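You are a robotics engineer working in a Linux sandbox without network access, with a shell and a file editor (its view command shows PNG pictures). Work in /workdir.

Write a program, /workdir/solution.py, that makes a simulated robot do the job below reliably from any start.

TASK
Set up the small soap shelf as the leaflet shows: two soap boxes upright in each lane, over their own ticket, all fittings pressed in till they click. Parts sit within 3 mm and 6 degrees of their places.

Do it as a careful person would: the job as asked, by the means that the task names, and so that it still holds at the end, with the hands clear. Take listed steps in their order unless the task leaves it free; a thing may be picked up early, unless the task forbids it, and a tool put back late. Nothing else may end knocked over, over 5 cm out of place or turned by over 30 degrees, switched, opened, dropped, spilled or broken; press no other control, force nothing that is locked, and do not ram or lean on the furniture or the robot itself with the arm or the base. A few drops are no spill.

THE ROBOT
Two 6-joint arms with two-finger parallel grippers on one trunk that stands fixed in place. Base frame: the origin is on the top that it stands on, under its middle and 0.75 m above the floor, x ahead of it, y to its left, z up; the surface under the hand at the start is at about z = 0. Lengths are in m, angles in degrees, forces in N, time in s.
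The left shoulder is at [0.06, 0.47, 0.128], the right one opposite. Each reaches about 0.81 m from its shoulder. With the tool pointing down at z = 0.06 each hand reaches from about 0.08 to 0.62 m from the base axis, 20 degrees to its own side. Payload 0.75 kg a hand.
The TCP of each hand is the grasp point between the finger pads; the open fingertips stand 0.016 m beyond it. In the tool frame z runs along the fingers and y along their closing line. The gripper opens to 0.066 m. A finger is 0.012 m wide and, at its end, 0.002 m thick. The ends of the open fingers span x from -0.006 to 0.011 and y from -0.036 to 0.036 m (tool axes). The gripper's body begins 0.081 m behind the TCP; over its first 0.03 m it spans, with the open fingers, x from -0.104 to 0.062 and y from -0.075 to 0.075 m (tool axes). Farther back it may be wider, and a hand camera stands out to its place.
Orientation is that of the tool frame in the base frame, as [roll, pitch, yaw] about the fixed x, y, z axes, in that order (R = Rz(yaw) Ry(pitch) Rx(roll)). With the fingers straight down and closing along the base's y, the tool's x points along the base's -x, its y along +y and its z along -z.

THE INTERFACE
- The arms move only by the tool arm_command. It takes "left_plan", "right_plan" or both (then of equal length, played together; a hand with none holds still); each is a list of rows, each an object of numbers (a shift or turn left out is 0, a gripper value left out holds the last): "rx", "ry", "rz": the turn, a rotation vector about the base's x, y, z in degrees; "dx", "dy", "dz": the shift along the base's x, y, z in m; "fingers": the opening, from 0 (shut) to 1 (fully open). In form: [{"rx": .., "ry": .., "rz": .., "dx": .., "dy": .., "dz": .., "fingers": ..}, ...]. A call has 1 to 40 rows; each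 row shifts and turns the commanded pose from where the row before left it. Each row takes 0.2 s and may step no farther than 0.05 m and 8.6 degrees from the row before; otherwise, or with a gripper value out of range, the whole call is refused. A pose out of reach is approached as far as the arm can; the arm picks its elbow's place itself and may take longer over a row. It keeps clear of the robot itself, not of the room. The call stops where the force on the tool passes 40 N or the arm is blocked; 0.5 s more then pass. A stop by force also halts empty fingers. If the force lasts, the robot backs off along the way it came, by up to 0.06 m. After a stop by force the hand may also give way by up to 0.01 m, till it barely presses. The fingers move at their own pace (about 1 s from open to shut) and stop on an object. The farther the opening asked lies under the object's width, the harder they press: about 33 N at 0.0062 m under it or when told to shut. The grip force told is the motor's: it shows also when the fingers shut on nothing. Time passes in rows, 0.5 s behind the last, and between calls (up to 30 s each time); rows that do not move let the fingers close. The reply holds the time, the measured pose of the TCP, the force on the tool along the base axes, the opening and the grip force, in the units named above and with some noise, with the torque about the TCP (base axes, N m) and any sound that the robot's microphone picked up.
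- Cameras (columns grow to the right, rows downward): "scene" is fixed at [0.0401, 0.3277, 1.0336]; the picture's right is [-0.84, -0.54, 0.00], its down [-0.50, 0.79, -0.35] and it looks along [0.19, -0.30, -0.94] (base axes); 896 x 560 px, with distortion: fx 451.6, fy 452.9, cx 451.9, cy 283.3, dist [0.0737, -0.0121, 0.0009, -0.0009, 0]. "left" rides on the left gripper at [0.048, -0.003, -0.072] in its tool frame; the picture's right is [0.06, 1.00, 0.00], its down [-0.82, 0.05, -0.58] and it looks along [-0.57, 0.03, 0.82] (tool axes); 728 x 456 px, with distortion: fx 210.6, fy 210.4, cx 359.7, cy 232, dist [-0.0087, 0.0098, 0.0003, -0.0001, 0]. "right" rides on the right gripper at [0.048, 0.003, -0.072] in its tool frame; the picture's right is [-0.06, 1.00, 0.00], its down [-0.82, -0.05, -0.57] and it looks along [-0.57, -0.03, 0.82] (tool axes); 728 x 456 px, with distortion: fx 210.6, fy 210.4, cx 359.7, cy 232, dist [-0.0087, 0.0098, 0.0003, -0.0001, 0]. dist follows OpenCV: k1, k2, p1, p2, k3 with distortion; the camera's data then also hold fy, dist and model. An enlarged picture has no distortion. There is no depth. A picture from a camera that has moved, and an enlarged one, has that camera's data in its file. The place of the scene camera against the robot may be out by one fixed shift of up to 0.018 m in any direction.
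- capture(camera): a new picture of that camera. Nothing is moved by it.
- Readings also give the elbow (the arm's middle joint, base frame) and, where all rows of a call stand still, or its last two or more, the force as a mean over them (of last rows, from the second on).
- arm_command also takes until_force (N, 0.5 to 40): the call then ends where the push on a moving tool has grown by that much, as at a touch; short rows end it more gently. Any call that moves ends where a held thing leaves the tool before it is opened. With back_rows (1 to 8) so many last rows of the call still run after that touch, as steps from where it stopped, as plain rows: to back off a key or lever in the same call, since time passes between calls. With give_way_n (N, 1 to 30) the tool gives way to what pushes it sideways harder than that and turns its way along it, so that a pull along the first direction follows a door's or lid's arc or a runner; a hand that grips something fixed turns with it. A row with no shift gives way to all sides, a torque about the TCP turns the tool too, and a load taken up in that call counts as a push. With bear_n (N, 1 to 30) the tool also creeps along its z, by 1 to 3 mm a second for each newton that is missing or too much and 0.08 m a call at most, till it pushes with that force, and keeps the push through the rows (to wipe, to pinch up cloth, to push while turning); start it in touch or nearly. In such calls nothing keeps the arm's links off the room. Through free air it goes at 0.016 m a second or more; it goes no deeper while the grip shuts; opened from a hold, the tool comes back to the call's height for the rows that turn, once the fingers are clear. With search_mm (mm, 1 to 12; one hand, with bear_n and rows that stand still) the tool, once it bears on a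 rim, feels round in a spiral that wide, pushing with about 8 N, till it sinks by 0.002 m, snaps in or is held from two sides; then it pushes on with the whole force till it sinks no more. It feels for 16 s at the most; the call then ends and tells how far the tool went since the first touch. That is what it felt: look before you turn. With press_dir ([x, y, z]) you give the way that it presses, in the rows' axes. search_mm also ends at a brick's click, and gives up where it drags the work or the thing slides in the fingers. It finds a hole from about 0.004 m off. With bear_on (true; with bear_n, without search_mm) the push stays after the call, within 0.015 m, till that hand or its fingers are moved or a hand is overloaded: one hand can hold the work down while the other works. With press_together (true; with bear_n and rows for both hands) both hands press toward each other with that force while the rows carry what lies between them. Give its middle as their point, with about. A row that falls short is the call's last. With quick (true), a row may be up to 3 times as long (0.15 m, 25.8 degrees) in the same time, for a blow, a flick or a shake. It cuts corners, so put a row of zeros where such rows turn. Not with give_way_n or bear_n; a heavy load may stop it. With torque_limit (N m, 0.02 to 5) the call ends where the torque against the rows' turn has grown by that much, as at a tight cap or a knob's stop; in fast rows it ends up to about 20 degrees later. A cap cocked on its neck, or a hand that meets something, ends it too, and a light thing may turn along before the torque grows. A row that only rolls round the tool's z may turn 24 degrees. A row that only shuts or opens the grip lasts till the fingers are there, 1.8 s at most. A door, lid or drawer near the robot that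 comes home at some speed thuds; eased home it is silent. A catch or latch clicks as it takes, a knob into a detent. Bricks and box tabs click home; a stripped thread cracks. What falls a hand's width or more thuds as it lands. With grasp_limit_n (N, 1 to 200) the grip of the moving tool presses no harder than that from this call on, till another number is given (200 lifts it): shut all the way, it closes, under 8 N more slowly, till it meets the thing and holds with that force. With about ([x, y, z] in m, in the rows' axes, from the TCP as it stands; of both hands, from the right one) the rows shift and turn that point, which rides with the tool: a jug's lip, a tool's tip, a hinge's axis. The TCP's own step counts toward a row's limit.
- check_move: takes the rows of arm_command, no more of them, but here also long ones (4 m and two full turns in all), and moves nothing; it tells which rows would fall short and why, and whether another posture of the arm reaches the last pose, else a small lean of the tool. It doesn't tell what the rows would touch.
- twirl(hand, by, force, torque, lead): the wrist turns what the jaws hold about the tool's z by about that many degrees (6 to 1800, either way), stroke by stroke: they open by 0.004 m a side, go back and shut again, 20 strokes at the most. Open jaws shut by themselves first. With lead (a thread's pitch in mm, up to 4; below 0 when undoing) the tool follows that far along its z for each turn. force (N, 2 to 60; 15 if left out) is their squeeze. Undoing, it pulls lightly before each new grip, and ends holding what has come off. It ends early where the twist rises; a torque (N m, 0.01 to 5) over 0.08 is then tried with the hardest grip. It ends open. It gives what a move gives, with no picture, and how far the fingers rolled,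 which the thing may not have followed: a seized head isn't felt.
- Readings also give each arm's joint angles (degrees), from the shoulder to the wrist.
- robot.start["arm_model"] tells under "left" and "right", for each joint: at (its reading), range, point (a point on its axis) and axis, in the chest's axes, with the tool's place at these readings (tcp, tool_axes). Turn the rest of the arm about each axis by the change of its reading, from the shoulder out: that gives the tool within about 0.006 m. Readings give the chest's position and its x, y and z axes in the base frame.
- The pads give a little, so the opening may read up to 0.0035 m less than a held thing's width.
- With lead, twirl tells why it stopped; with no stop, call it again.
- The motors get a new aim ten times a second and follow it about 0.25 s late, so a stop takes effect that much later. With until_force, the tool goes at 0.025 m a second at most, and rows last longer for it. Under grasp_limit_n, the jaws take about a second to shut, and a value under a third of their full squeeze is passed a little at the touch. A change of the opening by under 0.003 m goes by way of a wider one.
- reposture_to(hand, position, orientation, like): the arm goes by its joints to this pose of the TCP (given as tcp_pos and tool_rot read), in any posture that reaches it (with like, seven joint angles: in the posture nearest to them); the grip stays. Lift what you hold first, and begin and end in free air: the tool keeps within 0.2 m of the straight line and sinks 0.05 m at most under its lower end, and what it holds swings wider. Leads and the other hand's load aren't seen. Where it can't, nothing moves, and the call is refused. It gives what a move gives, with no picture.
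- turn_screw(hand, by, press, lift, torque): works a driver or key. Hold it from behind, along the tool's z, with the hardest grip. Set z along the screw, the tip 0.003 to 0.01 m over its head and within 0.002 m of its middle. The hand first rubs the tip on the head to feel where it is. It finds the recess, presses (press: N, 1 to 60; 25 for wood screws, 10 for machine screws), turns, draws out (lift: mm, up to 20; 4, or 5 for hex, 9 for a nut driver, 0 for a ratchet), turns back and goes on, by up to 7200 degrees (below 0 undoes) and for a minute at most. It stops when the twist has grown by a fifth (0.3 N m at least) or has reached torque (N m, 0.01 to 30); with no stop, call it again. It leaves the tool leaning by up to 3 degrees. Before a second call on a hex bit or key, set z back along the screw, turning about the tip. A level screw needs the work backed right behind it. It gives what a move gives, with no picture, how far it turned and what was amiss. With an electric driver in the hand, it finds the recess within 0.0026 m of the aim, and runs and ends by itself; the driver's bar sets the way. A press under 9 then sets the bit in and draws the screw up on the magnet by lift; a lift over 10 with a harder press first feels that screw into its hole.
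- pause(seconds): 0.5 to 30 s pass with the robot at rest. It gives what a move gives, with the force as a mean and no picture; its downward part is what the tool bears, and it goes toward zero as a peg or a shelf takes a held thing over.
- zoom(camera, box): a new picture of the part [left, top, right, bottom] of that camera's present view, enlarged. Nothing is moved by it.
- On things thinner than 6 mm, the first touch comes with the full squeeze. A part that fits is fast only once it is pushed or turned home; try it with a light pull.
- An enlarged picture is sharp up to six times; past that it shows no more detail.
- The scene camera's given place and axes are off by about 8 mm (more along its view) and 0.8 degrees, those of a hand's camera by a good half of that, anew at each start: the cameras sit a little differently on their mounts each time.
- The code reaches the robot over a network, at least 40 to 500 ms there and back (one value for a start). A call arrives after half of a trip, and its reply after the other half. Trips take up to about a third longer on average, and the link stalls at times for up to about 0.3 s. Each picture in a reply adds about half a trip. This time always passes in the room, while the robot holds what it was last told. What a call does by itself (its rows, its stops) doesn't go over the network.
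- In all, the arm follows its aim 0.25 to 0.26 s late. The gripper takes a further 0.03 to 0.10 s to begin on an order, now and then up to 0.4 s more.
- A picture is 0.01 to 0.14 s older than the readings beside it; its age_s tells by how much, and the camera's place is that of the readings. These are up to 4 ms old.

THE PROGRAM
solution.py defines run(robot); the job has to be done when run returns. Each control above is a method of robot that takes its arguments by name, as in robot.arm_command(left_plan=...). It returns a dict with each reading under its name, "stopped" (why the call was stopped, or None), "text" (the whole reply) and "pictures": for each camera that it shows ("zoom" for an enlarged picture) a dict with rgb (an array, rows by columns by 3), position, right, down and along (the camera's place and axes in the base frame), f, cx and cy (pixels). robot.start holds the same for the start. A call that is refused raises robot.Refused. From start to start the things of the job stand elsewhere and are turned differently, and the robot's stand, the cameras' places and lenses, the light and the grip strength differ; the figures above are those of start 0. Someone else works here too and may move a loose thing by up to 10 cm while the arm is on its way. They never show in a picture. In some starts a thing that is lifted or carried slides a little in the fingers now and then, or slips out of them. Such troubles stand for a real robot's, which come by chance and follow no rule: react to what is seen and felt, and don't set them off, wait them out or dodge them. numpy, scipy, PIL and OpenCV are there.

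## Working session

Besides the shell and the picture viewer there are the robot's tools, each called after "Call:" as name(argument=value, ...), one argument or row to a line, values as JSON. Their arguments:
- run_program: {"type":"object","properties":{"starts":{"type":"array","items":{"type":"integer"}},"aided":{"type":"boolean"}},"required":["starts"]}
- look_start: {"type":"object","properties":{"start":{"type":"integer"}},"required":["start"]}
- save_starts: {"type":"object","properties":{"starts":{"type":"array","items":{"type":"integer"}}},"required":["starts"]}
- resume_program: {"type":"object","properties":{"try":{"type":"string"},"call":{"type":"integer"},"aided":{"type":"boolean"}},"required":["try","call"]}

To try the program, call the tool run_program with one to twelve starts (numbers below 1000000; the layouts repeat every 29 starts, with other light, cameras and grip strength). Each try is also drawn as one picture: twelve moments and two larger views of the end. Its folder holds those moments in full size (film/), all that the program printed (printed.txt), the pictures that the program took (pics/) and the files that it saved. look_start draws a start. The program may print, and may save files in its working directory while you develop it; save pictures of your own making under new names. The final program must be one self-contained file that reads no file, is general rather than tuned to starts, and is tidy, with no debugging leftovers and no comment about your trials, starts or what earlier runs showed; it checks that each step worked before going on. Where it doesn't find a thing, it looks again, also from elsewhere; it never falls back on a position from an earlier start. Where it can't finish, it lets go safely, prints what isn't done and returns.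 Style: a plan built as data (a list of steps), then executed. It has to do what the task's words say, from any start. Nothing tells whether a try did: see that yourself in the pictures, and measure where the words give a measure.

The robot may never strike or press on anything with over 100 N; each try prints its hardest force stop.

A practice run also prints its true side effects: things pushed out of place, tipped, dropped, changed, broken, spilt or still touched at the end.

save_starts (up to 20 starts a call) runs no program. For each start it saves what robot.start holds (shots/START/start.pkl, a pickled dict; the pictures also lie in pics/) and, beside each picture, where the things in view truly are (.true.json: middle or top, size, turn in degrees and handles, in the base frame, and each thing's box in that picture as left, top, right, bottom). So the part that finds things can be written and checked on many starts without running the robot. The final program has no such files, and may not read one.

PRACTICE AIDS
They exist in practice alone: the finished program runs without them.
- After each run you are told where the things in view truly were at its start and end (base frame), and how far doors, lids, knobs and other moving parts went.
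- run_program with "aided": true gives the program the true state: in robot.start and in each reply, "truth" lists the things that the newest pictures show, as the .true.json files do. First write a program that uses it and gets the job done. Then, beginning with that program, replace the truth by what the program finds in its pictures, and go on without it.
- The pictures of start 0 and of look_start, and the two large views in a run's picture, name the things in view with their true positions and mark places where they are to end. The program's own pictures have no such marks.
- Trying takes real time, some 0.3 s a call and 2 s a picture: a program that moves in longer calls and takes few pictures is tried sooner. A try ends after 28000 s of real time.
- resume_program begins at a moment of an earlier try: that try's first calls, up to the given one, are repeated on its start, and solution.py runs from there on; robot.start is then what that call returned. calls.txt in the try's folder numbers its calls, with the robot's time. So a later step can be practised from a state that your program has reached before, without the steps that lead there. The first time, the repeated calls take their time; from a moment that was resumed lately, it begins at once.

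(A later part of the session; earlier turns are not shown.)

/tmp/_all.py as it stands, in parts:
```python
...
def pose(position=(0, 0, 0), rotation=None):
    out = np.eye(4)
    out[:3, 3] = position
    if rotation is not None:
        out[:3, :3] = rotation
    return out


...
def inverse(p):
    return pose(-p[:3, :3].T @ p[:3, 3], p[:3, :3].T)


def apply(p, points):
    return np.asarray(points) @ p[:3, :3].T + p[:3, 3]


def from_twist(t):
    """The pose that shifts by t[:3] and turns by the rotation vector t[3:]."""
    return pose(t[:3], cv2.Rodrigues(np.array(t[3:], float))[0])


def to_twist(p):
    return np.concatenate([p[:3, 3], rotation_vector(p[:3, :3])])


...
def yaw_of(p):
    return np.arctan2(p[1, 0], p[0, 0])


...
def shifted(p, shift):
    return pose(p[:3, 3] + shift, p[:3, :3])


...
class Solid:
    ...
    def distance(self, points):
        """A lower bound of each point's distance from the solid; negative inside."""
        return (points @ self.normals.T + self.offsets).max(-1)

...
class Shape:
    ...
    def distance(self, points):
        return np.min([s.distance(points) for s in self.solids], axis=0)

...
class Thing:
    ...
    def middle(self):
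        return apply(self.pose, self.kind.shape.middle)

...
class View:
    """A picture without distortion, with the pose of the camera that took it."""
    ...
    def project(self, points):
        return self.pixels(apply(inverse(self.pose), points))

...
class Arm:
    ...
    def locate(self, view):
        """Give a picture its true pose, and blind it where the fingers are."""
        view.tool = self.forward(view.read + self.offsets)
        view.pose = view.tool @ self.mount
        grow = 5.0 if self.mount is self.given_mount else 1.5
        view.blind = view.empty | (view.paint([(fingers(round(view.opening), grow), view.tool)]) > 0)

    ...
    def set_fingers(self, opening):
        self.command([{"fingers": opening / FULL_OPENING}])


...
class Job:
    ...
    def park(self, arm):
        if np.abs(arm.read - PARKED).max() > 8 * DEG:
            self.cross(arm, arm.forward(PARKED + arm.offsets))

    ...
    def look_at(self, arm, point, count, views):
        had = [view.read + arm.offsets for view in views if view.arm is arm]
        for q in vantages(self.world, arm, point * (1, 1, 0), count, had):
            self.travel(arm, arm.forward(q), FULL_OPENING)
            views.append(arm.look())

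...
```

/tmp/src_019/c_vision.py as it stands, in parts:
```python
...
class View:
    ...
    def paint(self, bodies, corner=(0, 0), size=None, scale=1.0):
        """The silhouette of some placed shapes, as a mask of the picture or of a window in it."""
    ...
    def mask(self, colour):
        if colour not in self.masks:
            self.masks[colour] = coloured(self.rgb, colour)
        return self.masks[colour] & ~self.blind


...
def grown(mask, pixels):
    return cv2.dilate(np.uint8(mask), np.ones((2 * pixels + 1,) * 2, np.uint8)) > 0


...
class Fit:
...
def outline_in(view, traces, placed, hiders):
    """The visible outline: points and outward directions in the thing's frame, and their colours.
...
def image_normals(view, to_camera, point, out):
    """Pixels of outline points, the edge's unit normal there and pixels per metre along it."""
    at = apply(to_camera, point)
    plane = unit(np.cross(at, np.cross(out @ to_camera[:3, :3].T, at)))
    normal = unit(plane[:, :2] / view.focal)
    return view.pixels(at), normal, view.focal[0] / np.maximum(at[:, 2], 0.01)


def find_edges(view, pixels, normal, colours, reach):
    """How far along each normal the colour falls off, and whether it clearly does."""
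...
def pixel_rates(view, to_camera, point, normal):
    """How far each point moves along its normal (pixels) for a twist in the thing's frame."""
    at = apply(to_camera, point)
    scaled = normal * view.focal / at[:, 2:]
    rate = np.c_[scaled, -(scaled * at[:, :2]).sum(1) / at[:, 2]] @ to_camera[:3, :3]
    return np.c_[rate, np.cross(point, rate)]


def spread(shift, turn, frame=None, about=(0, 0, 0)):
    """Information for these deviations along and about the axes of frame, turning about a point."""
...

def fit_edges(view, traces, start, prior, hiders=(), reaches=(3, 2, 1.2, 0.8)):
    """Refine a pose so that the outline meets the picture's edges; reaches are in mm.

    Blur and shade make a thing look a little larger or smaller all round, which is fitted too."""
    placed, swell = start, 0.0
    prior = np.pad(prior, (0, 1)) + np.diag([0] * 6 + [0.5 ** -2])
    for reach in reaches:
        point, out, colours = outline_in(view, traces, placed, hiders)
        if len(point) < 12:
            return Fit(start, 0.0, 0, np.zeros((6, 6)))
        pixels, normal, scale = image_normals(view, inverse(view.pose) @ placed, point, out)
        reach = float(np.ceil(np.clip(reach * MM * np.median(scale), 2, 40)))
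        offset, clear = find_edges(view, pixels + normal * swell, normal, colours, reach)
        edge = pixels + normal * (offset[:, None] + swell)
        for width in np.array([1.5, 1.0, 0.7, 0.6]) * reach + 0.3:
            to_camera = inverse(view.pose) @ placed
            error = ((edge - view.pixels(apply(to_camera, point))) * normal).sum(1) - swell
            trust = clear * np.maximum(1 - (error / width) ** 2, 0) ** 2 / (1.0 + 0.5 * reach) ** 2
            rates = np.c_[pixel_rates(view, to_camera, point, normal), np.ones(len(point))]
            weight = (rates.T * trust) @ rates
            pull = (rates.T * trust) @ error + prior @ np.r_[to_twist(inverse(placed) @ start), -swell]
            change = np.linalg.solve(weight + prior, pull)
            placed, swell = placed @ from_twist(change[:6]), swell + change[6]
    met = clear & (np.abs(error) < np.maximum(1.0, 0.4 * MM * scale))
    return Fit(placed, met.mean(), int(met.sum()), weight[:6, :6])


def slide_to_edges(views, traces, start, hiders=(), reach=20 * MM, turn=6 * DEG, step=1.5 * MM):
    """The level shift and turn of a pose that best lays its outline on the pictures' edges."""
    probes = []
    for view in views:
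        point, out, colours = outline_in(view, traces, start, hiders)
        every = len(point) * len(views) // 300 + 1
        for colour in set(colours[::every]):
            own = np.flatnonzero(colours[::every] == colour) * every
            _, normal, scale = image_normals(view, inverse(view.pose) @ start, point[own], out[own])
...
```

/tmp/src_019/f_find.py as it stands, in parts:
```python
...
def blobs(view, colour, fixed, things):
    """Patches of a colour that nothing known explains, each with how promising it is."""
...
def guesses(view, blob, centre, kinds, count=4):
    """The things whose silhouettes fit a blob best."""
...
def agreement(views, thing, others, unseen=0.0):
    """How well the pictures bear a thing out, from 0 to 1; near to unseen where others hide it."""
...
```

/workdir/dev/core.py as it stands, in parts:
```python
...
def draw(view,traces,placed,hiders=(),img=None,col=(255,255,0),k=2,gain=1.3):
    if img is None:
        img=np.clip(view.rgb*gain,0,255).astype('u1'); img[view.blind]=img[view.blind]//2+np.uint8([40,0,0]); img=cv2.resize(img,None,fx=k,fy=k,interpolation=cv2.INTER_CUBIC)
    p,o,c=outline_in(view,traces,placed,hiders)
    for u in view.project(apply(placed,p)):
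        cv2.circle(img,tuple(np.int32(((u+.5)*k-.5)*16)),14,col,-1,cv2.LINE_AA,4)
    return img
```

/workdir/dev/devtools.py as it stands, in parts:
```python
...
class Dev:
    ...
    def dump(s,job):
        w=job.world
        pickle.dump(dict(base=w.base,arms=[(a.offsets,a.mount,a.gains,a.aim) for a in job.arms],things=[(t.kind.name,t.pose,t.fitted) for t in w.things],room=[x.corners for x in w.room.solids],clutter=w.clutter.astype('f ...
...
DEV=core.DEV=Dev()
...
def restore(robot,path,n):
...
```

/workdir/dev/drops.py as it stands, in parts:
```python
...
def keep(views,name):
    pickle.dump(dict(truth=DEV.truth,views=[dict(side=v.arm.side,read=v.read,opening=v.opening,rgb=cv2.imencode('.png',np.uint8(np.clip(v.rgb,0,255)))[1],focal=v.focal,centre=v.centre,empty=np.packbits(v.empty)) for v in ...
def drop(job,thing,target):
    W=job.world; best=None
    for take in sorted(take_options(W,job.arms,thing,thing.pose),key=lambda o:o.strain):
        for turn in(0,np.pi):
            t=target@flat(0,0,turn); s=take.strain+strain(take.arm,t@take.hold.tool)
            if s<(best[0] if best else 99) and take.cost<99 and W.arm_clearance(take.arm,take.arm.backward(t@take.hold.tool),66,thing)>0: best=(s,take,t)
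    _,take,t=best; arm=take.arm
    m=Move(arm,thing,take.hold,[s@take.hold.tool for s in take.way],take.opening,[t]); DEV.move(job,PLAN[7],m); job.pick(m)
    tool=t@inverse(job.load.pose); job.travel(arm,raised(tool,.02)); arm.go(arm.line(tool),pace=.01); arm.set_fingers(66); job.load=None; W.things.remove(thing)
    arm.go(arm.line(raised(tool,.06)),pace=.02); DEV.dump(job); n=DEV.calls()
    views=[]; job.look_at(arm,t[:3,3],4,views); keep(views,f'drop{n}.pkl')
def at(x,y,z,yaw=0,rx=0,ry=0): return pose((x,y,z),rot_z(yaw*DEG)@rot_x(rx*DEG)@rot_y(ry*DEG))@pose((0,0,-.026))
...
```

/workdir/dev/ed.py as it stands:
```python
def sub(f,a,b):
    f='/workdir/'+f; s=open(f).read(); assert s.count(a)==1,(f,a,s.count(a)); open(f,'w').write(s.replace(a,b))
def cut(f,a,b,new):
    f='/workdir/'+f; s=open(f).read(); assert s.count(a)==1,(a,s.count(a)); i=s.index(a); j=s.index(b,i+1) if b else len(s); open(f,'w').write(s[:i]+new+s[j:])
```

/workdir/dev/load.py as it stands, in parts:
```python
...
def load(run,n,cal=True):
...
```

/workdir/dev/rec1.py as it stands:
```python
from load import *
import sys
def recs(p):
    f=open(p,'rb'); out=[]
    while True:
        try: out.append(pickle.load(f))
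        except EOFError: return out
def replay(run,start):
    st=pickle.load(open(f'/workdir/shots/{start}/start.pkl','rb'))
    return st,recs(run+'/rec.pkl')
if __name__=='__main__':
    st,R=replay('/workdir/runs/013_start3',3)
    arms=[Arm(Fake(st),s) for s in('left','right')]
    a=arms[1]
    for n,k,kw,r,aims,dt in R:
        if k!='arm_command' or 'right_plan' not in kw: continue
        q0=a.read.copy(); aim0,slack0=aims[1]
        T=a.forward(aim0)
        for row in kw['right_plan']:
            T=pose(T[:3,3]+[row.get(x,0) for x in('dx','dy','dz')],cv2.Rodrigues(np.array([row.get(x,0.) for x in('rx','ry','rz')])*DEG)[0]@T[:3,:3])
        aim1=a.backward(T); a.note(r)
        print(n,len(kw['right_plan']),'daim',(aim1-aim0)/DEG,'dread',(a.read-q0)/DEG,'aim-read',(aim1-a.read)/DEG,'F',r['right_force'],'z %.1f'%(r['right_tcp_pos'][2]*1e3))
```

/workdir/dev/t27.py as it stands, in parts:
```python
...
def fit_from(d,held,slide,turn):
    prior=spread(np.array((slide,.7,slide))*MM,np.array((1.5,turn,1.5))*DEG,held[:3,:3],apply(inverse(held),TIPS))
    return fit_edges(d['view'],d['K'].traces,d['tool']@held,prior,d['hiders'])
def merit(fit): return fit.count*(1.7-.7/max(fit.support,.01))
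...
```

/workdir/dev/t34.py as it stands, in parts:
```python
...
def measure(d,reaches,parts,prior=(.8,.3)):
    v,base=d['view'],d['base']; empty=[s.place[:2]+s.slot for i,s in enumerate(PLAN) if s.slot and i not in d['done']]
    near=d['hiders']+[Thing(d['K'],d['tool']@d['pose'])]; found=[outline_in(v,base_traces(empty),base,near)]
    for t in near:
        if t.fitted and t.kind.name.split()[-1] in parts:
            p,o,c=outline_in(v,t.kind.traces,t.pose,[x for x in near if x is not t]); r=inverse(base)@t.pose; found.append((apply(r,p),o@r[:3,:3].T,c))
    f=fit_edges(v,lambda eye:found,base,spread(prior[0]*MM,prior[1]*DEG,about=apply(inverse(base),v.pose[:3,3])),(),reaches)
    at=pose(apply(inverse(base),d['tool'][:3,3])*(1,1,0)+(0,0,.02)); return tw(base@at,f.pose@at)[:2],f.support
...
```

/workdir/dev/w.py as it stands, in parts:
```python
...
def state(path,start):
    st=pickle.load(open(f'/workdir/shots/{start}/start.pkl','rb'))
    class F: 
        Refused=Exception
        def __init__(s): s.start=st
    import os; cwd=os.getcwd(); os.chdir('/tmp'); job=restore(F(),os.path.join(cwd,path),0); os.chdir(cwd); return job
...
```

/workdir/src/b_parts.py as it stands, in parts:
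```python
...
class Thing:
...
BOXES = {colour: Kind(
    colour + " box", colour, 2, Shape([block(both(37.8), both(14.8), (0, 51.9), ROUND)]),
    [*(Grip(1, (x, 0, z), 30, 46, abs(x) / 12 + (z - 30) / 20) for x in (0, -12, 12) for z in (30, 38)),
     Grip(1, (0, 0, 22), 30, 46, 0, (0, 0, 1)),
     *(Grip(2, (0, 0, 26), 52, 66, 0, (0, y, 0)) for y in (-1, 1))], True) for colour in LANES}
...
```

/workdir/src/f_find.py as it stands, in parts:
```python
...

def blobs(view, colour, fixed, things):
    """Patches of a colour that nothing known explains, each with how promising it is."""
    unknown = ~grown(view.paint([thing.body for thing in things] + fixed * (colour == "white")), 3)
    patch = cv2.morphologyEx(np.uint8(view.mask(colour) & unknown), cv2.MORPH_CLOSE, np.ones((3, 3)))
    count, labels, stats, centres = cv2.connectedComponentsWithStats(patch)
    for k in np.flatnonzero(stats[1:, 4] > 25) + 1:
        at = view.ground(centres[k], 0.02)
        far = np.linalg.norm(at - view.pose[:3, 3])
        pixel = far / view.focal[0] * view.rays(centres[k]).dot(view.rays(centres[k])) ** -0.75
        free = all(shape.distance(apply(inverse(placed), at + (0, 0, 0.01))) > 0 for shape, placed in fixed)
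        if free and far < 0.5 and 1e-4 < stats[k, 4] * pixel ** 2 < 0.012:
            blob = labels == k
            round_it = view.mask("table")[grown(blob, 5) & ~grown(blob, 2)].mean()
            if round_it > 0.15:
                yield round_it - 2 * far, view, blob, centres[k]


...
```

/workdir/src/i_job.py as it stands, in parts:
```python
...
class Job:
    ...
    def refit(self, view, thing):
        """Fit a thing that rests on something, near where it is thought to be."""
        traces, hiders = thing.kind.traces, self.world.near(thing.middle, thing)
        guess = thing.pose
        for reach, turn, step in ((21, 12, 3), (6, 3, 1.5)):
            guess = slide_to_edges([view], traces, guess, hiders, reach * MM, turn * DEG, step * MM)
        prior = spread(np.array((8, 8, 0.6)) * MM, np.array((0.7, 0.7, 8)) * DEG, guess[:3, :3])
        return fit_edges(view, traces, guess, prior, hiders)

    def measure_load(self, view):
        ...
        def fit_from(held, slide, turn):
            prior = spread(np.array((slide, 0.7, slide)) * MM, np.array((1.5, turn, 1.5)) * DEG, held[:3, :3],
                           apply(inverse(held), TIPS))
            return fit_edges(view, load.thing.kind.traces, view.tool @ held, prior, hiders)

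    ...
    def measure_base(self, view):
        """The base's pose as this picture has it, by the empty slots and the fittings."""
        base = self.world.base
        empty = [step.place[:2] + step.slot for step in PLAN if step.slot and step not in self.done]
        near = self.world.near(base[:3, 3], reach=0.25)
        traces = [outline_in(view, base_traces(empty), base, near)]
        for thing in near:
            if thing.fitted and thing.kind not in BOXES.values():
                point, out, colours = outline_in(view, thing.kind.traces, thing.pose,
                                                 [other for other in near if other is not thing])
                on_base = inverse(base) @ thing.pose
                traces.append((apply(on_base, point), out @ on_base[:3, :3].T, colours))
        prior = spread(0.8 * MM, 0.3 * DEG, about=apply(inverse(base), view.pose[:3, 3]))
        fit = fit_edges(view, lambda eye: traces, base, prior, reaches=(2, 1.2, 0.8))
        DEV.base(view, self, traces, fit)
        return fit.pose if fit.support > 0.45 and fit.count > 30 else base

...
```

Call:
resume_program(
  try="019_start9",
  call=199,
  aided=true,
)

```text
start 9: the program crashed; ended at 685 s after 72 calls; force stops 0; side effects: none; picture: runs/021_start9/film.png
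truly, at the start (base frame, m): slotted shelf base middle [0.394, 0.167, 0.011], turned -88.0 degrees; lavender soap box middle [0.122, -0.251, 0.026], turned 34.0 degrees; lavender soap box middle [0.344, -0.149, 0.026], turned 178.0 degrees; olive soap box middle [0.269, -0.253, 0.026], turned 44.0 degrees; olive soap box middle [0.495, -0.062, 0.026], turned -119.0 degrees; orange soap box middle [0.148, -0.034, 0.026], turned -137.0 degrees; orange soap box middle [0.247, -0.103, 0.026], turned -10.0 degrees; lane divider middle [0.236, 0.381, 0.023], turned 166.0 degrees; lane divider middle [0.217, 0.151, 0.023], turned -9.0 degrees; lane divider middle [0.336, 0.451, 0.023], turned 104.0 degrees; lane divider middle [0.513, 0.49, 0.023], turned 14.0 degrees; front fence middle [0.446, 0.388, 0.014], turned -59.0 degrees; back stop middle [0.359, 0.359, 0.028], turned -5.0 degrees; lavender price ticket middle [0.517, 0.287, 0.016], turned -101.0 degrees; front fence middle [0.399, 0.63, 0.014], turned 100.0 degrees; back stop middle [0.597, 0.614, 0.028], turned -20.0 degrees
truly, at the end (base frame, m): slotted shelf base middle [0.394, 0.167, 0.011], turned -88.0 degrees; lavender soap box middle [0.197, -0.366, 0.038], turned 100.0 degrees; lavender soap box middle [0.412, -0.009, 0.04], turned -70.0 degrees; olive soap box middle [0.269, -0.253, 0.026], turned 44.0 degrees; olive soap box middle [0.327, -0.332, 0.03], turned 127.0 degrees; orange soap box middle [0.174, -0.061, 0.015], turned -128.0 degrees; orange soap box middle [0.247, -0.103, 0.026], turned -10.0 degrees; lane divider middle [0.406, 0.21, 0.037], turned -88.0 degrees; lane divider middle [0.409, 0.126, 0.037], turned 92.0 degrees; lane divider middle [0.403, 0.294, 0.037], turned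 92.0 degrees; lane divider middle [0.413, 0.042, 0.037], turned 92.0 degrees; front fence middle [0.358, 0.166, 0.028], turned 92.0 degrees; back stop middle [0.359, 0.359, 0.028], turned -5.0 degrees; lavender price ticket middle [0.517, 0.287, 0.016], turned -101.0 degrees; front fence middle [0.361, 0.082, 0.028], turned 92.0 degrees; back stop middle [0.597, 0.614, 0.028], turned -20.0 degrees
Traceback (most recent call last):
  File "solution.py", line 23, in run
    drop(job,box(.148,-.034),at(*apply(b,(-.03,.02,0))[:2],.12,by+25,20))
    ~~~~^^^^^^^^^^^^^^^^^^^^^^^^^^^^^^^^^^^^^^^^^^^^^^^^^^^^^^^^^^^^^^^^^
  File "solution.py", line 13, in drop
    tool=t@inverse(job.load.pose); job.travel(arm,raised(tool,.02)); arm.go(arm.line(tool),pace=.01); arm.set_fingers(66); job.load=None; W.things.remove(thing)
                                   ~~~~~~~~~~^^^^^^^^^^^^^^^^^^^^^^
  File "/tmp/_all.py", line 1647, in travel
    self.cross(arm, tool, opening)
    ~~~~~~~~~~^^^^^^^^^^^^^^^^^^^^
  File "/tmp/_all.py", line 1655, in cross
    arm.go(up[1:] + route(self.world, arm, up[-1], down[-1], *hand) + down[-2::-1], opening)
    ~~~~~~^^^^^^^^^^^^^^^^^^^^^^^^^^^^^^^^^^^^^^^^^^^^^^^^^^^^^^^^^^^^^^^^^^^^^^^^^^^^^^^^^^
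  File "/tmp/_all.py", line 870, in go
    self.command(rows)
    ~~~~~~~~~~~~^^^^^^
  File "/tmp/_all.py", line 851, in command
    raise Trouble(self.reply["stopped"].partition(";")[0])
core.Trouble: stopped in row 9 (left hand): the held thing left the tool
```

View /workdir/runs/021_start9/film.png

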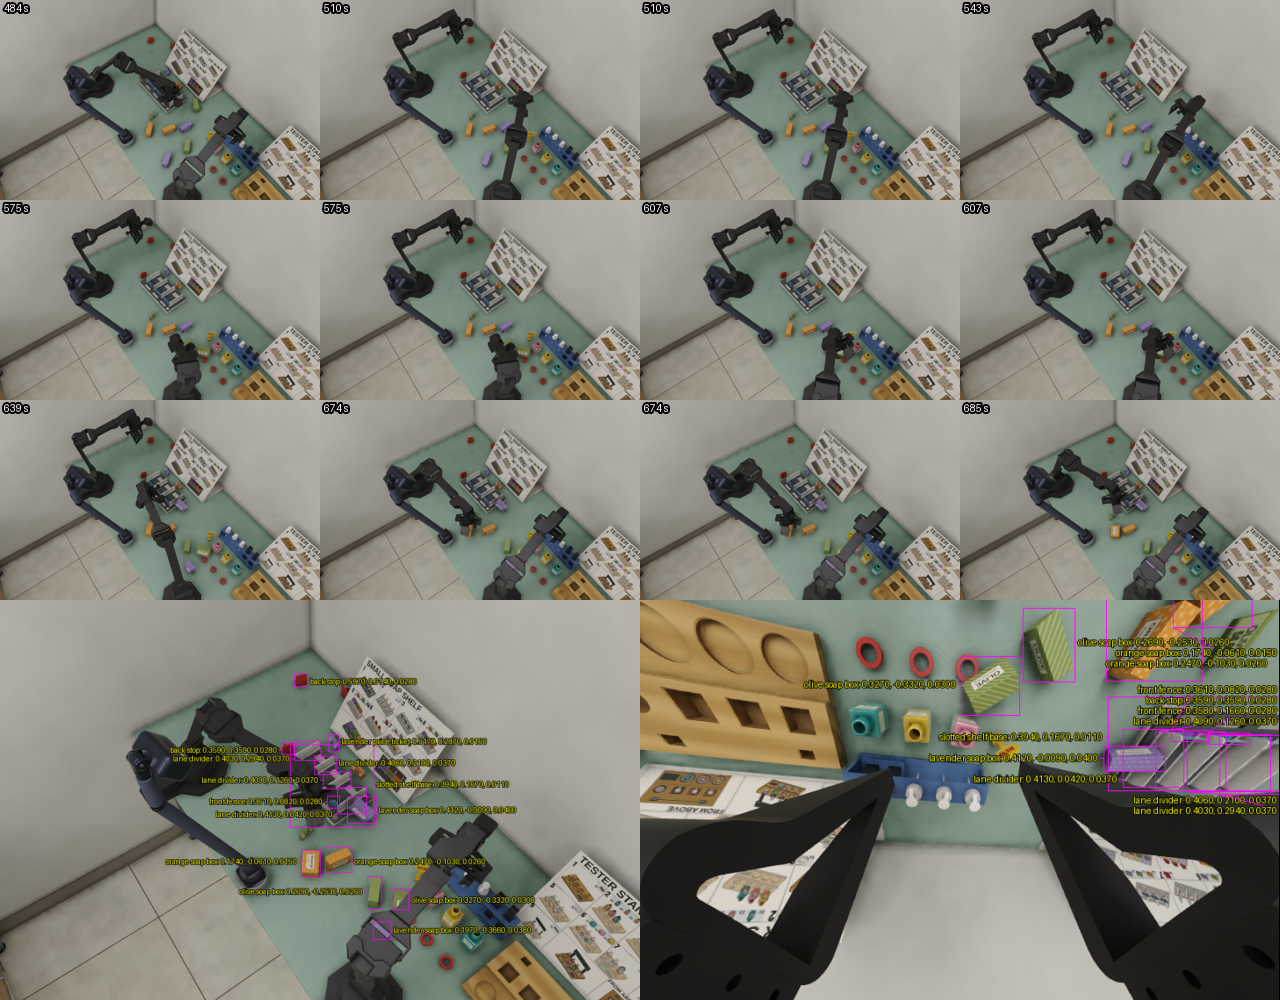

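```bash
cd /workdir/runs/021_start9; ls; cat log.txt | cut -c1-170 | grep -v "^    at"; tail -3 calls.txt
```

```text
calls.txt
drop213.pkl
drop233.pkl
drop253.pkl
film
film.png
log.txt
pics
printed.txt
rec.pkl
solution.py
state199.pkl
state213.pkl
state221.pkl
state233.pkl
state241.pkl
state253.pkl
state261.pkl
v01a.jpg
v02a.jpg
v03a.jpg
v04a.jpg
#1 call 199 t=487 the lavender box at -84, -18.6 mm on the base right RELAY to [314.9 -338.7 40.7] from [497.5 -59.2 26.0] tips (-12, 0, 30) slant 20/46
  seen 0.92 129 [-0.7 0.2 0.0 -0.0 0.0 -0.3] | true-mine [1.7 -0.2 0.0] yaw 0.3 tilt 0 vs 0.0
  gripped 29.2 of 30 F 30.2
#2 call 221 t=549 the lavender box at -84, -18.6 mm on the base right RELAY to [204.4 -395.0 39.6] from [123.2 -250.0 25.9] tips (0, 0, 30) slant 40/38
  seen 0.98 137 [0.1 1.1 0.0 0.0 -0.1 -1.2] | true-mine [2.5 -3.3 0.0] yaw 0.6 tilt 0 vs 0.1
  gripped 29.2 of 30 F 29.6
#3 call 241 t=607 the lavender box at -84, -18.6 mm on the base right RELAY to [413.0 7.3 41.4] from [346.8 -146.9 25.9] tips (0, 0, 30) slant 0/25
  seen 1.00 209 [-0.3 -0.4 -0.2 -0.0 -1.1 0.8] | true-mine [1.7 0.7 0.2] yaw 0.2 tilt 0 vs 1.1
  gripped 29.2 of 30 F 30.3
#4 call 261 t=494 the lavender box at -84, -18.6 mm on the base left RELAY to [421.7 204.7 95.6] from [150.1 -33.0 25.9] tips (0, 0, 30) slant 0/20
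  seen 0.98 205 [0.7 0.3 -0.4 -0.1 -0.2 -0.3] | true-mine [-0.2 -1.0 0.4] yaw -0.2 tilt 0 vs 0.2
  gripped 29.2 of 30 F 30.3
    >> call 271 arm_command stopped in row 9 (left hand): the held thing left the tool; the commanded pose is now the  
269 678.9 s arm_command
270 682.0 s arm_command
271 684.8 s arm_command
```

```bash
cd /workdir; (cat dev/drops.py; cat <<'E'
def run(robot):
    job=restore(robot,'/workdir/runs/021_start9/state261.pkl',271); W=job.world; b=W.base; by=yaw_of(b)/DEG
    box=lambda x,y:min(W.loose,key=lambda t:np.linalg.norm(t.middle[:2]-(x,y)))
    W.things.remove(box(.148,-.034)); arm=job.arms[0]; arm.aim=arm.read; arm.set_fingers(66); DEV.dump(job)
    views=[]; job.look_at(arm,apply(arm.tool,TIPS),4,views); keep(views,'drop271.pkl')
    drop(job,box(.247,-.103),at(*apply(b,(-.03,.02,0))[:2],.12,by+25,20))
    for a in job.arms: job.park(a)
    DEV.dump(job)
E
) > solution.py; sed -i 's/n=DEV.calls()/n=DEV.calls()/' solution.py
```

```text
(no output)
```

Call:
resume_program(
  try="021_start9",
  call=271,
  aided=true,
)

```text
start 9: the program ran to its end; ended at 766 s after 30 calls; force stops 0; side effects: none; picture: runs/022_start9/film.png
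truly, at the start (base frame, m): slotted shelf base middle [0.394, 0.167, 0.011], turned -88.0 degrees; lavender soap box middle [0.122, -0.251, 0.026], turned 34.0 degrees; lavender soap box middle [0.344, -0.149, 0.026], turned 178.0 degrees; olive soap box middle [0.269, -0.253, 0.026], turned 44.0 degrees; olive soap box middle [0.495, -0.062, 0.026], turned -119.0 degrees; orange soap box middle [0.148, -0.034, 0.026], turned -137.0 degrees; orange soap box middle [0.247, -0.103, 0.026], turned -10.0 degrees; lane divider middle [0.236, 0.381, 0.023], turned 166.0 degrees; lane divider middle [0.217, 0.151, 0.023], turned -9.0 degrees; lane divider middle [0.336, 0.451, 0.023], turned 104.0 degrees; lane divider middle [0.513, 0.49, 0.023], turned 14.0 degrees; front fence middle [0.446, 0.388, 0.014], turned -59.0 degrees; back stop middle [0.359, 0.359, 0.028], turned -5.0 degrees; lavender price ticket middle [0.517, 0.287, 0.016], turned -101.0 degrees; front fence middle [0.399, 0.63, 0.014], turned 100.0 degrees; back stop middle [0.597, 0.614, 0.028], turned -20.0 degrees
truly, at the end (base frame, m): slotted shelf base middle [0.394, 0.167, 0.011], turned -88.0 degrees; lavender soap box middle [0.196, -0.362, 0.038], turned 100.0 degrees; lavender soap box middle [0.406, -0.008, 0.04], turned -77.0 degrees; olive soap box middle [0.269, -0.253, 0.026], turned 44.0 degrees; olive soap box middle [0.327, -0.332, 0.03], turned 127.0 degrees; orange soap box middle [0.393, 0.162, 0.046], turned -11.0 degrees; orange soap box middle [0.419, 0.194, 0.084], turned -60.0 degrees; lane divider middle [0.406, 0.21, 0.037], turned -88.0 degrees; lane divider middle [0.409, 0.126, 0.037], turned 92.0 degrees; lane divider middle [0.403, 0.294, 0.037], turned 92.0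 degrees; lane divider middle [0.412, 0.042, 0.038], turned 92.0 degrees; front fence middle [0.358, 0.166, 0.028], turned 92.0 degrees; back stop middle [0.359, 0.359, 0.028], turned -5.0 degrees; lavender price ticket middle [0.517, 0.287, 0.016], turned -101.0 degrees; front fence middle [0.361, 0.082, 0.028], turned 92.0 degrees; back stop middle [0.597, 0.614, 0.028], turned -20.0 degrees
```

```bash
cd /workdir/dev; ls ../runs/022_start9/*.pkl; cat > t41.py <<'E'
from w import *
def dropviews(path,job):
    d=pickle.load(open(path,'rb')); out=[]
    for x in d['views']:
        v=View.__new__(View); v.rgb=cv2.imdecode(x['rgb'],1).astype('f4'); v.focal,v.centre=x['focal'],x['centre']; v.size=np.array(v.rgb.shape[1::-1])
        v.empty=np.unpackbits(x['empty'])[:v.size.prod()].reshape(v.size[::-1])>0; v.maps,v.masks={},{}; v.arm=job.arms[x['side']=='right']; v.read=x['read']; v.opening=x['opening']; v.arm.locate(v); out.append(v)
    return out,d['truth']
CASES=[('021_start9',213,213,(.327,-.332,.03),'olive'),('021_start9',233,233,(.197,-.366,.038),'lavender'),('021_start9',253,253,(.412,-.009,.04),'lavender'),('022_start9',271,271,(.393,.162,.046),'orange'),('022_start9',292,292,(.419,.194,.084),'orange')]
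def crop(v,c,things=(),half=70,k=3):
    im=np.clip(v.rgb*1.3,0,255).astype('u1'); im=cv2.resize(im,None,fx=k,fy=k,interpolation=cv2.INTER_CUBIC)
    for t in things: draw(v,t.kind.traces,t.pose,(),img=im,k=k,col=(255,0,0))
    return cv2.getRectSubPix(im,(2*half*k,2*half*k),tuple(map(float,v.project(np.array(c))*k)))
if __name__=='__main__':
    rows=[]
    for run,s,n,c,col in CASES:
        job=state(f'../runs/{run}/state{s}.pkl',9); V,T=dropviews(f'../runs/{run}/drop{n}.pkl',job); rows.append(np.hstack([crop(v,c,half=55) for v in V]))
        T=T['things'] if isinstance(T,dict) else T
        print([(t['name'],t['centre'],t['yaw'],t['tilt']) for t in T if col in t['name'] and 'box' in t['name']])
    cv2.imwrite('m.png',np.vstack(rows)[:,:,::-1])
E
N=$(ls ../runs/022_start9/drop2[89]*.pkl | sed 's/.*drop//;s/.pkl//'); sed -i "s/292,292/$N,$N/" t41.py; python3 t41.py
```

```text
../runs/022_start9/drop271.pkl
../runs/022_start9/drop292.pkl
../runs/022_start9/rec.pkl
../runs/022_start9/state272.pkl
../runs/022_start9/state280.pkl
../runs/022_start9/state292.pkl
../runs/022_start9/state301.pkl
[('olive soap box', [0.269, -0.253, 0.026], 44.0, 0), ('olive soap box', [0.327, -0.332, 0.03], 127.0, 25)]
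[('lavender soap box', [0.197, -0.366, 0.038], 100.0, 90), ('lavender soap box', [0.344, -0.149, 0.026], 178.0, 0)]
[('lavender soap box', [0.197, -0.366, 0.038], 100.0, 90), ('lavender soap box', [0.412, -0.009, 0.04], -70.0, 25)]Traceback (most recent call last):
  File "/workdir/dev/t41.py", line 16, in <module>
    job=state(f'../runs/{run}/state{s}.pkl',9); V,T=dropviews(f'../runs/{run}/drop{n}.pkl',job); rows.append(np.hstack([crop(v,c,half=55) for v in V]))
  File "/workdir/dev/w.py", line 8, in state
    import os; cwd=os.getcwd(); os.chdir('/tmp'); job=restore(F(),os.path.join(cwd,path),0); os.chdir(cwd); return job
                                                      ~~~~~~~^^^^^^^^^^^^^^^^^^^^^^^^^^^^^^
  File "/workdir/dev/devtools.py", line 65, in restore
    d=pickle.load(open(path,'rb')); robot.start.setdefault('pictures',{})
                  ~~~~^^^^^^^^^^^
FileNotFoundError: [Errno 2] No such file or directory: '/workdir/dev/../runs/022_start9/state271.pkl'
```

View /workdir/dev/m.png

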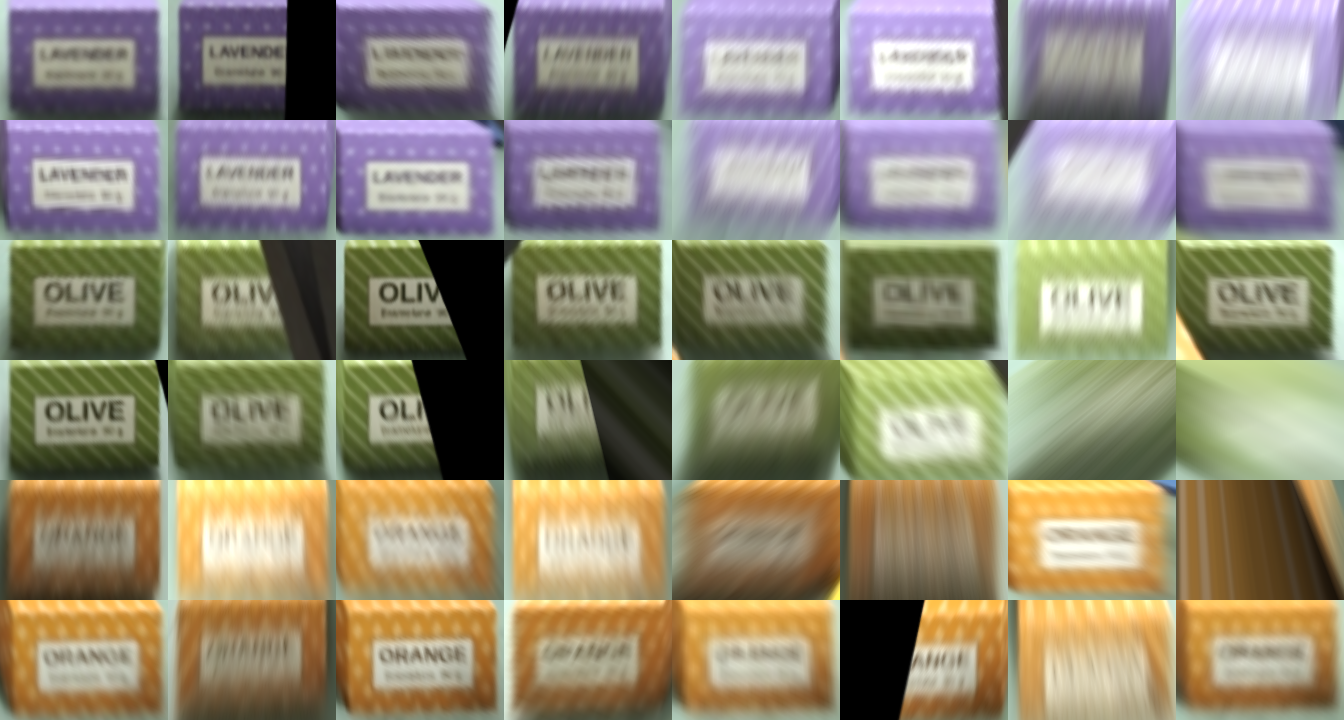

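```bash
cd /workdir/dev; sed -i "s/271,271/272,271/" t41.py; python3 t41.py
```

```text
[('olive soap box', [0.269, -0.253, 0.026], 44.0, 0), ('olive soap box', [0.327, -0.332, 0.03], 127.0, 25)]
[('lavender soap box', [0.197, -0.366, 0.038], 100.0, 90), ('lavender soap box', [0.344, -0.149, 0.026], 178.0, 0)]
[('lavender soap box', [0.197, -0.366, 0.038], 100.0, 90), ('lavender soap box', [0.412, -0.009, 0.04], -70.0, 25)]
[('orange soap box', [0.393, 0.162, 0.046], -11.0, 86), ('orange soap box', [0.247, -0.103, 0.026], -10.0, 0)]
[('orange soap box', [0.393, 0.162, 0.046], -11.0, 86), ('orange soap box', [0.419, 0.194, 0.084], -60.0, 9)]
```

View /workdir/dev/m.png

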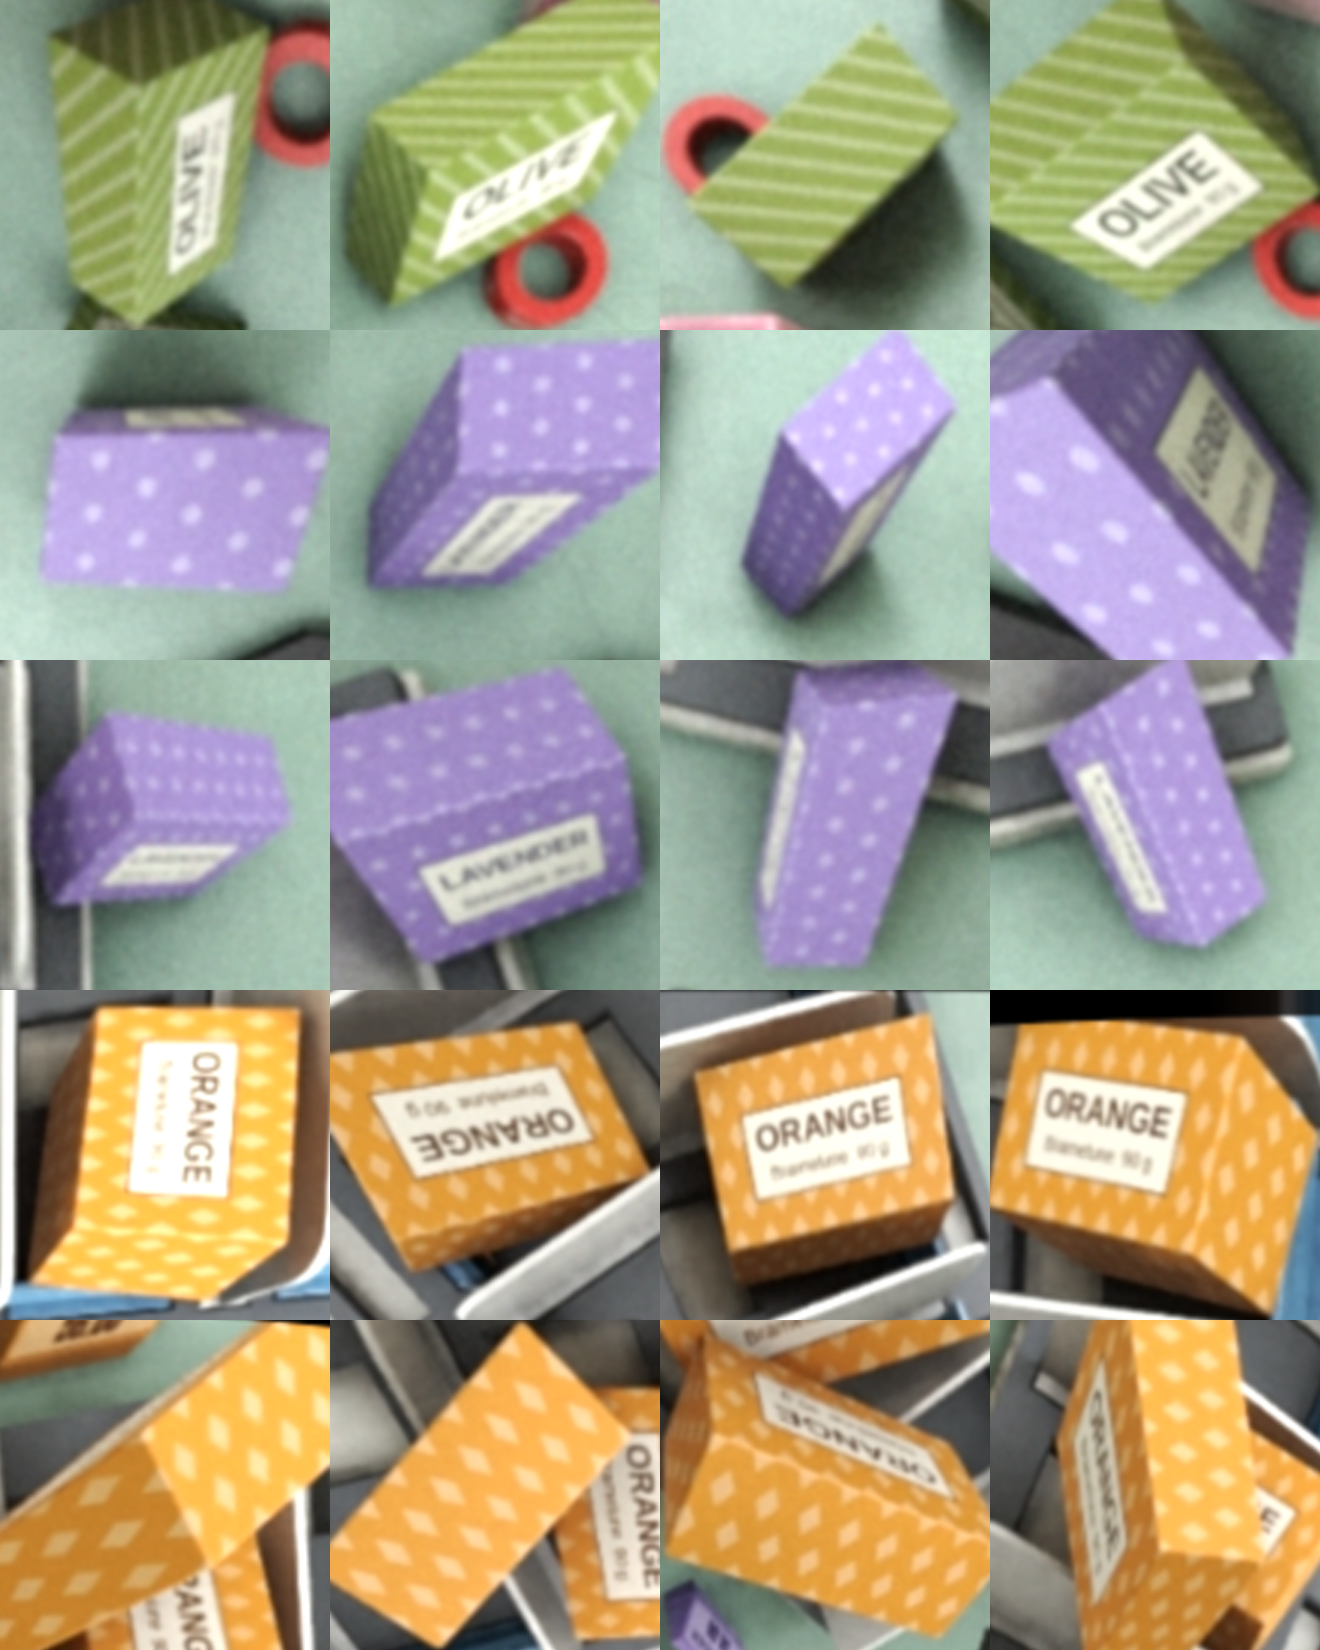

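```bash
cd /workdir/dev; cat > /tmp/e4.py <<'E'
import sys; sys.path.insert(0,'/workdir/dev')
from ed import *
B,C,D,E,F,G,H,J='src/b_parts.py','src/c_vision.py','src/d_arm.py','src/e_base.py','src/f_find.py','src/g_world.py','src/h_plan.py','src/i_job.py'
cut(C,'def fit_edges(','def slide_to_edges','''def edges_in(view, traces, placed, hiders, reach, swell):
    """Outline points, the edges that a picture has near them, and what is known of those."""
    point, out, colours = outline_in(view, traces, placed, hiders)
    if len(point) >= 12:
        pixels, normal, scale = image_normals(view, inverse(view.pose) @ placed, point, out)
        reach = float(np.ceil(np.clip(reach * MM * np.median(scale), 2, 40)))
        offset, clear = find_edges(view, pixels + normal * swell, normal, colours, reach)
        return view, point, pixels + normal * (offset[:, None] + swell), normal, clear, reach, scale


def fit_edges(views, traces, start, prior, hiders=(), reaches=(3, 2, 1.2, 0.8)):
    """Refine a pose so that the outline meets the pictures' edges; reaches are in mm.

    Blur and shade make a thing look a little larger or smaller all round, which is fitted too."""
    placed, swell = start, 0.0
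    prior = np.pad(prior, (0, 1)) + np.diag([0] * 6 + [0.5 ** -2])
    for far in reaches:
        found = [edges for view in views if (edges := edges_in(view, traces, placed, hiders, far, swell))]
        if not found:
            return Fit(start, 0.0, 0, np.zeros((6, 6)))
        for width in (1.5, 1.0, 0.7, 0.6):
            weight, pull, met = 0, prior @ np.r_[to_twist(inverse(placed) @ start), -swell], []
            for view, point, edge, normal, clear, reach, scale in found:
                to_camera = inverse(view.pose) @ placed
                error = ((edge - view.pixels(apply(to_camera, point))) * normal).sum(1) - swell
                trust = clear * np.maximum(1 - (error / (width * reach + 0.3)) ** 2, 0) ** 2 / (1 + 0.5 * reach) ** 2
                rates = np.c_[pixel_rates(view, to_camera, point, normal), np.ones(len(point))]
                weight, pull = weight + (rates.T * trust) @ rates, pull + (rates.T * trust) @ error
                met += list(clear & (np.abs(error) < np.maximum(1.0, 0.4 * MM * scale)))
            change = np.linalg.solve(weight + prior, pull)
            placed, swell = placed @ from_twist(change[:6]), swell + change[6]
    return Fit(placed, np.mean(met), sum(met), weight[:6, :6])


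''')
sub(E,'return fit_edges(view, traces','return fit_edges([view], traces')
sub(J,'return fit_edges(view, traces, guess','return fit_edges([view], traces, guess')
sub(J,'return fit_edges(view, load.thing','return fit_edges([view], load.thing')
sub(J,'fit = fit_edges(view, lambda','fit = fit_edges([view], lambda')
sub('dev/t27.py',"fit_edges(d['view']","fit_edges([d['view']]")
sub('dev/t34.py',"fit_edges(v,","fit_edges([v],")
sub(F,'''def blobs(view, colour, fixed, things):
    """Patches of a colour that nothing known explains, each with how promising it is."""''','''def blobs(view, colour, fixed, things, on_base=False):
    """Patches of a colour that nothing known explains, each with how promising it is."""''')
sub(F,'''        free = all(shape.distance(apply(inverse(placed), at + (0, 0, 0.01))) > 0 for shape, placed in fixed)
''','''        free = all(shape.distance(apply(inverse(placed), at + (0, 0, 0.01))) > 0 for shape, placed in fixed)
''')
open('/workdir/'+F,'a').write('''

# ---------------------------------------------------------------- finding a part that has fallen

def tumbled(views, eye, guess, things):
    """Poses like a guess for a thing that may lean on others or lie on top of them, with their scores."""
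    kind, middle, ray = guess.kind, guess.kind.shape.middle, guess.middle - eye
    start = max((Thing(kind, shifted(guess.pose, ray * height / ray[2])) for height in np.arange(0, 0.08, 0.01)),
                key=lambda thing: agreement(views, thing, things))
    hiders = [thing for thing in things if np.linalg.norm(thing.middle - start.middle) < 0.15]
    for tilt in [(0, 0), *arc((0, 0), 30 * DEG, 0, 270, 4)]:
        axis = np.r_[tilt, 0] @ start.pose[:3, :3]
        tilted = start.pose @ pose(middle) @ from_twist(np.r_[0, 0, 0, axis]) @ pose(-middle)
        fit = fit_edges(views, kind.traces, tilted, spread(20 * MM, 30 * DEG, about=middle), hiders,
                        (14, 14, 10, 7, 5, 3, 2, 1.5))
        yield agreement(views, Thing(kind, fit.pose), things), fit.support, Thing(kind, fit.pose)
''')
E
python3 /tmp/e4.py; cat > t42.py <<'E'
from t41 import *
rows=[]
for run,s,n,c,col in CASES:
    job=state(f'../runs/{run}/state{s}.pkl',9); V,T=dropviews(f'../runs/{run}/drop{n}.pkl',job); W=job.world; K=BOXES[col]; t0=time.process_time()
    P=[]
    for v in V:
        unknown=~grown(v.paint([t.body for t in W.things]),3); patch=cv2.morphologyEx(np.uint8(v.mask(col)&unknown),cv2.MORPH_CLOSE,np.ones((3,3)))
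        k,labels,stats,cen=cv2.connectedComponentsWithStats(patch); j=1+stats[1:,4].argmax(); P.append((stats[j,4],v,labels==j,cen[j]))
    _,v,b,cen=sorted(P,key=lambda p:-p[0])[1]; R=[]
    for g in guesses(v,b,cen,[K]):
        r=list(tumbled(V,v.pose[:3,3],g,W.things)); print('  guess',f1(g.pose[2,:3]),'%.2f'%agreement(V,g,W.things),' '.join('%.2f/%.2f'%x[:2] for x in r)); R+=r
    sc,su,t=max(R,key=lambda r:r[0]+r[1]); print(col,f1(t.middle/MM-np.array(c)/MM),'tilt %.0f'%np.degrees(np.arccos(t.pose[2,2])),'%.2f %.2f'%(sc,su),'%.1fs'%(time.process_time()-t0))
    rows.append(np.hstack([crop(v,c,[t],half=55) for v in V]))
cv2.imwrite('m.png',np.vstack(rows)[:,:,::-1])
E
python3 t42.py
```

```text
  guess [0.0 0.0 1.0] 0.70 0.88/0.72 0.72/0.38 0.88/0.74 0.88/0.74 0.72/0.35
  guess [1.0 0.0 0.0] 0.48 0.51/0.32 0.49/0.22 0.52/0.31 0.51/0.33 0.57/0.25
  guess [1.0 0.0 0.0] 0.48 0.51/0.32 0.49/0.21 0.52/0.30 0.51/0.32 0.57/0.24
  guess [0.0 1.0 0.0] 0.59 0.74/0.42 0.74/0.39 0.69/0.41 0.74/0.41 0.86/0.51
olive [0.8 2.3 -0.2] tilt 25 0.88 0.74 2.3s
  guess [0.0 0.0 1.0] 0.45 0.63/0.26 0.61/0.22 0.61/0.22 0.65/0.26 0.65/0.22
  guess [1.0 0.0 0.0] 0.83 0.91/0.76 0.91/0.76 0.91/0.76 0.91/0.76 0.91/0.76
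  guess [1.0 0.0 0.0] 0.83 0.91/0.76 0.91/0.76 0.76/0.39 0.91/0.76 0.91/0.76
  guess [1.0 0.0 0.0] 0.66 0.91/0.76 0.91/0.76 0.62/0.22 0.63/0.21 0.91/0.76
lavender [1.9 1.6 0.7] tilt 90 0.91 0.76 2.5s
  guess [0.0 0.0 1.0] 0.70 0.90/0.90 0.90/0.90 0.90/0.89 0.71/0.35 0.54/0.24
  guess [0.0 1.0 0.0] 0.56 0.76/0.40 0.73/0.45 0.73/0.28 0.76/0.30 0.75/0.30
  guess [0.0 1.0 0.0] 0.56 0.75/0.29 0.73/0.48 0.73/0.28 0.76/0.30 0.75/0.29
  guess [1.0 0.0 0.0] 0.59 0.65/0.27 0.72/0.49 0.56/0.15 0.66/0.19 0.70/0.31
lavender [1.2 2.2 -0.6] tilt 25 0.90 0.90 2.5s
  guess [0.0 0.0 1.0] 0.63 0.69/0.27 0.68/0.28 0.65/0.29 0.64/0.40 0.55/0.19
  guess [0.0 0.0 1.0] 0.55 0.64/0.40 0.70/0.42 0.64/0.31 0.67/0.30 0.61/0.39
  guess [0.0 1.0 0.0] 0.45 0.68/0.44 0.65/0.40 0.66/0.21 0.70/0.33 0.41/0.36
  guess [0.0 1.0 0.0] 0.45 0.70/0.43 0.66/0.40 0.69/0.41 0.70/0.35 0.41/0.36
orange [-472.0 114.8 -20.3] tilt 88 0.70 0.43 1.4sTraceback (most recent call last):
  File "/workdir/dev/t42.py", line 12, in <module>
    sc,su,t=max(R,key=lambda r:r[0]+r[1]); print(col,f1(t.middle/MM-np.array(c)/MM),'tilt %.0f'%np.degrees(np.arccos(t.pose[2,2])),'%.2f %.2f'%(sc,su),'%.1fs'%(time.process_time()-t0))
            ~~~^^^^^^^^^^^^^^^^^^^^^^^^^^
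ValueError: max() iterable argument is empty
```

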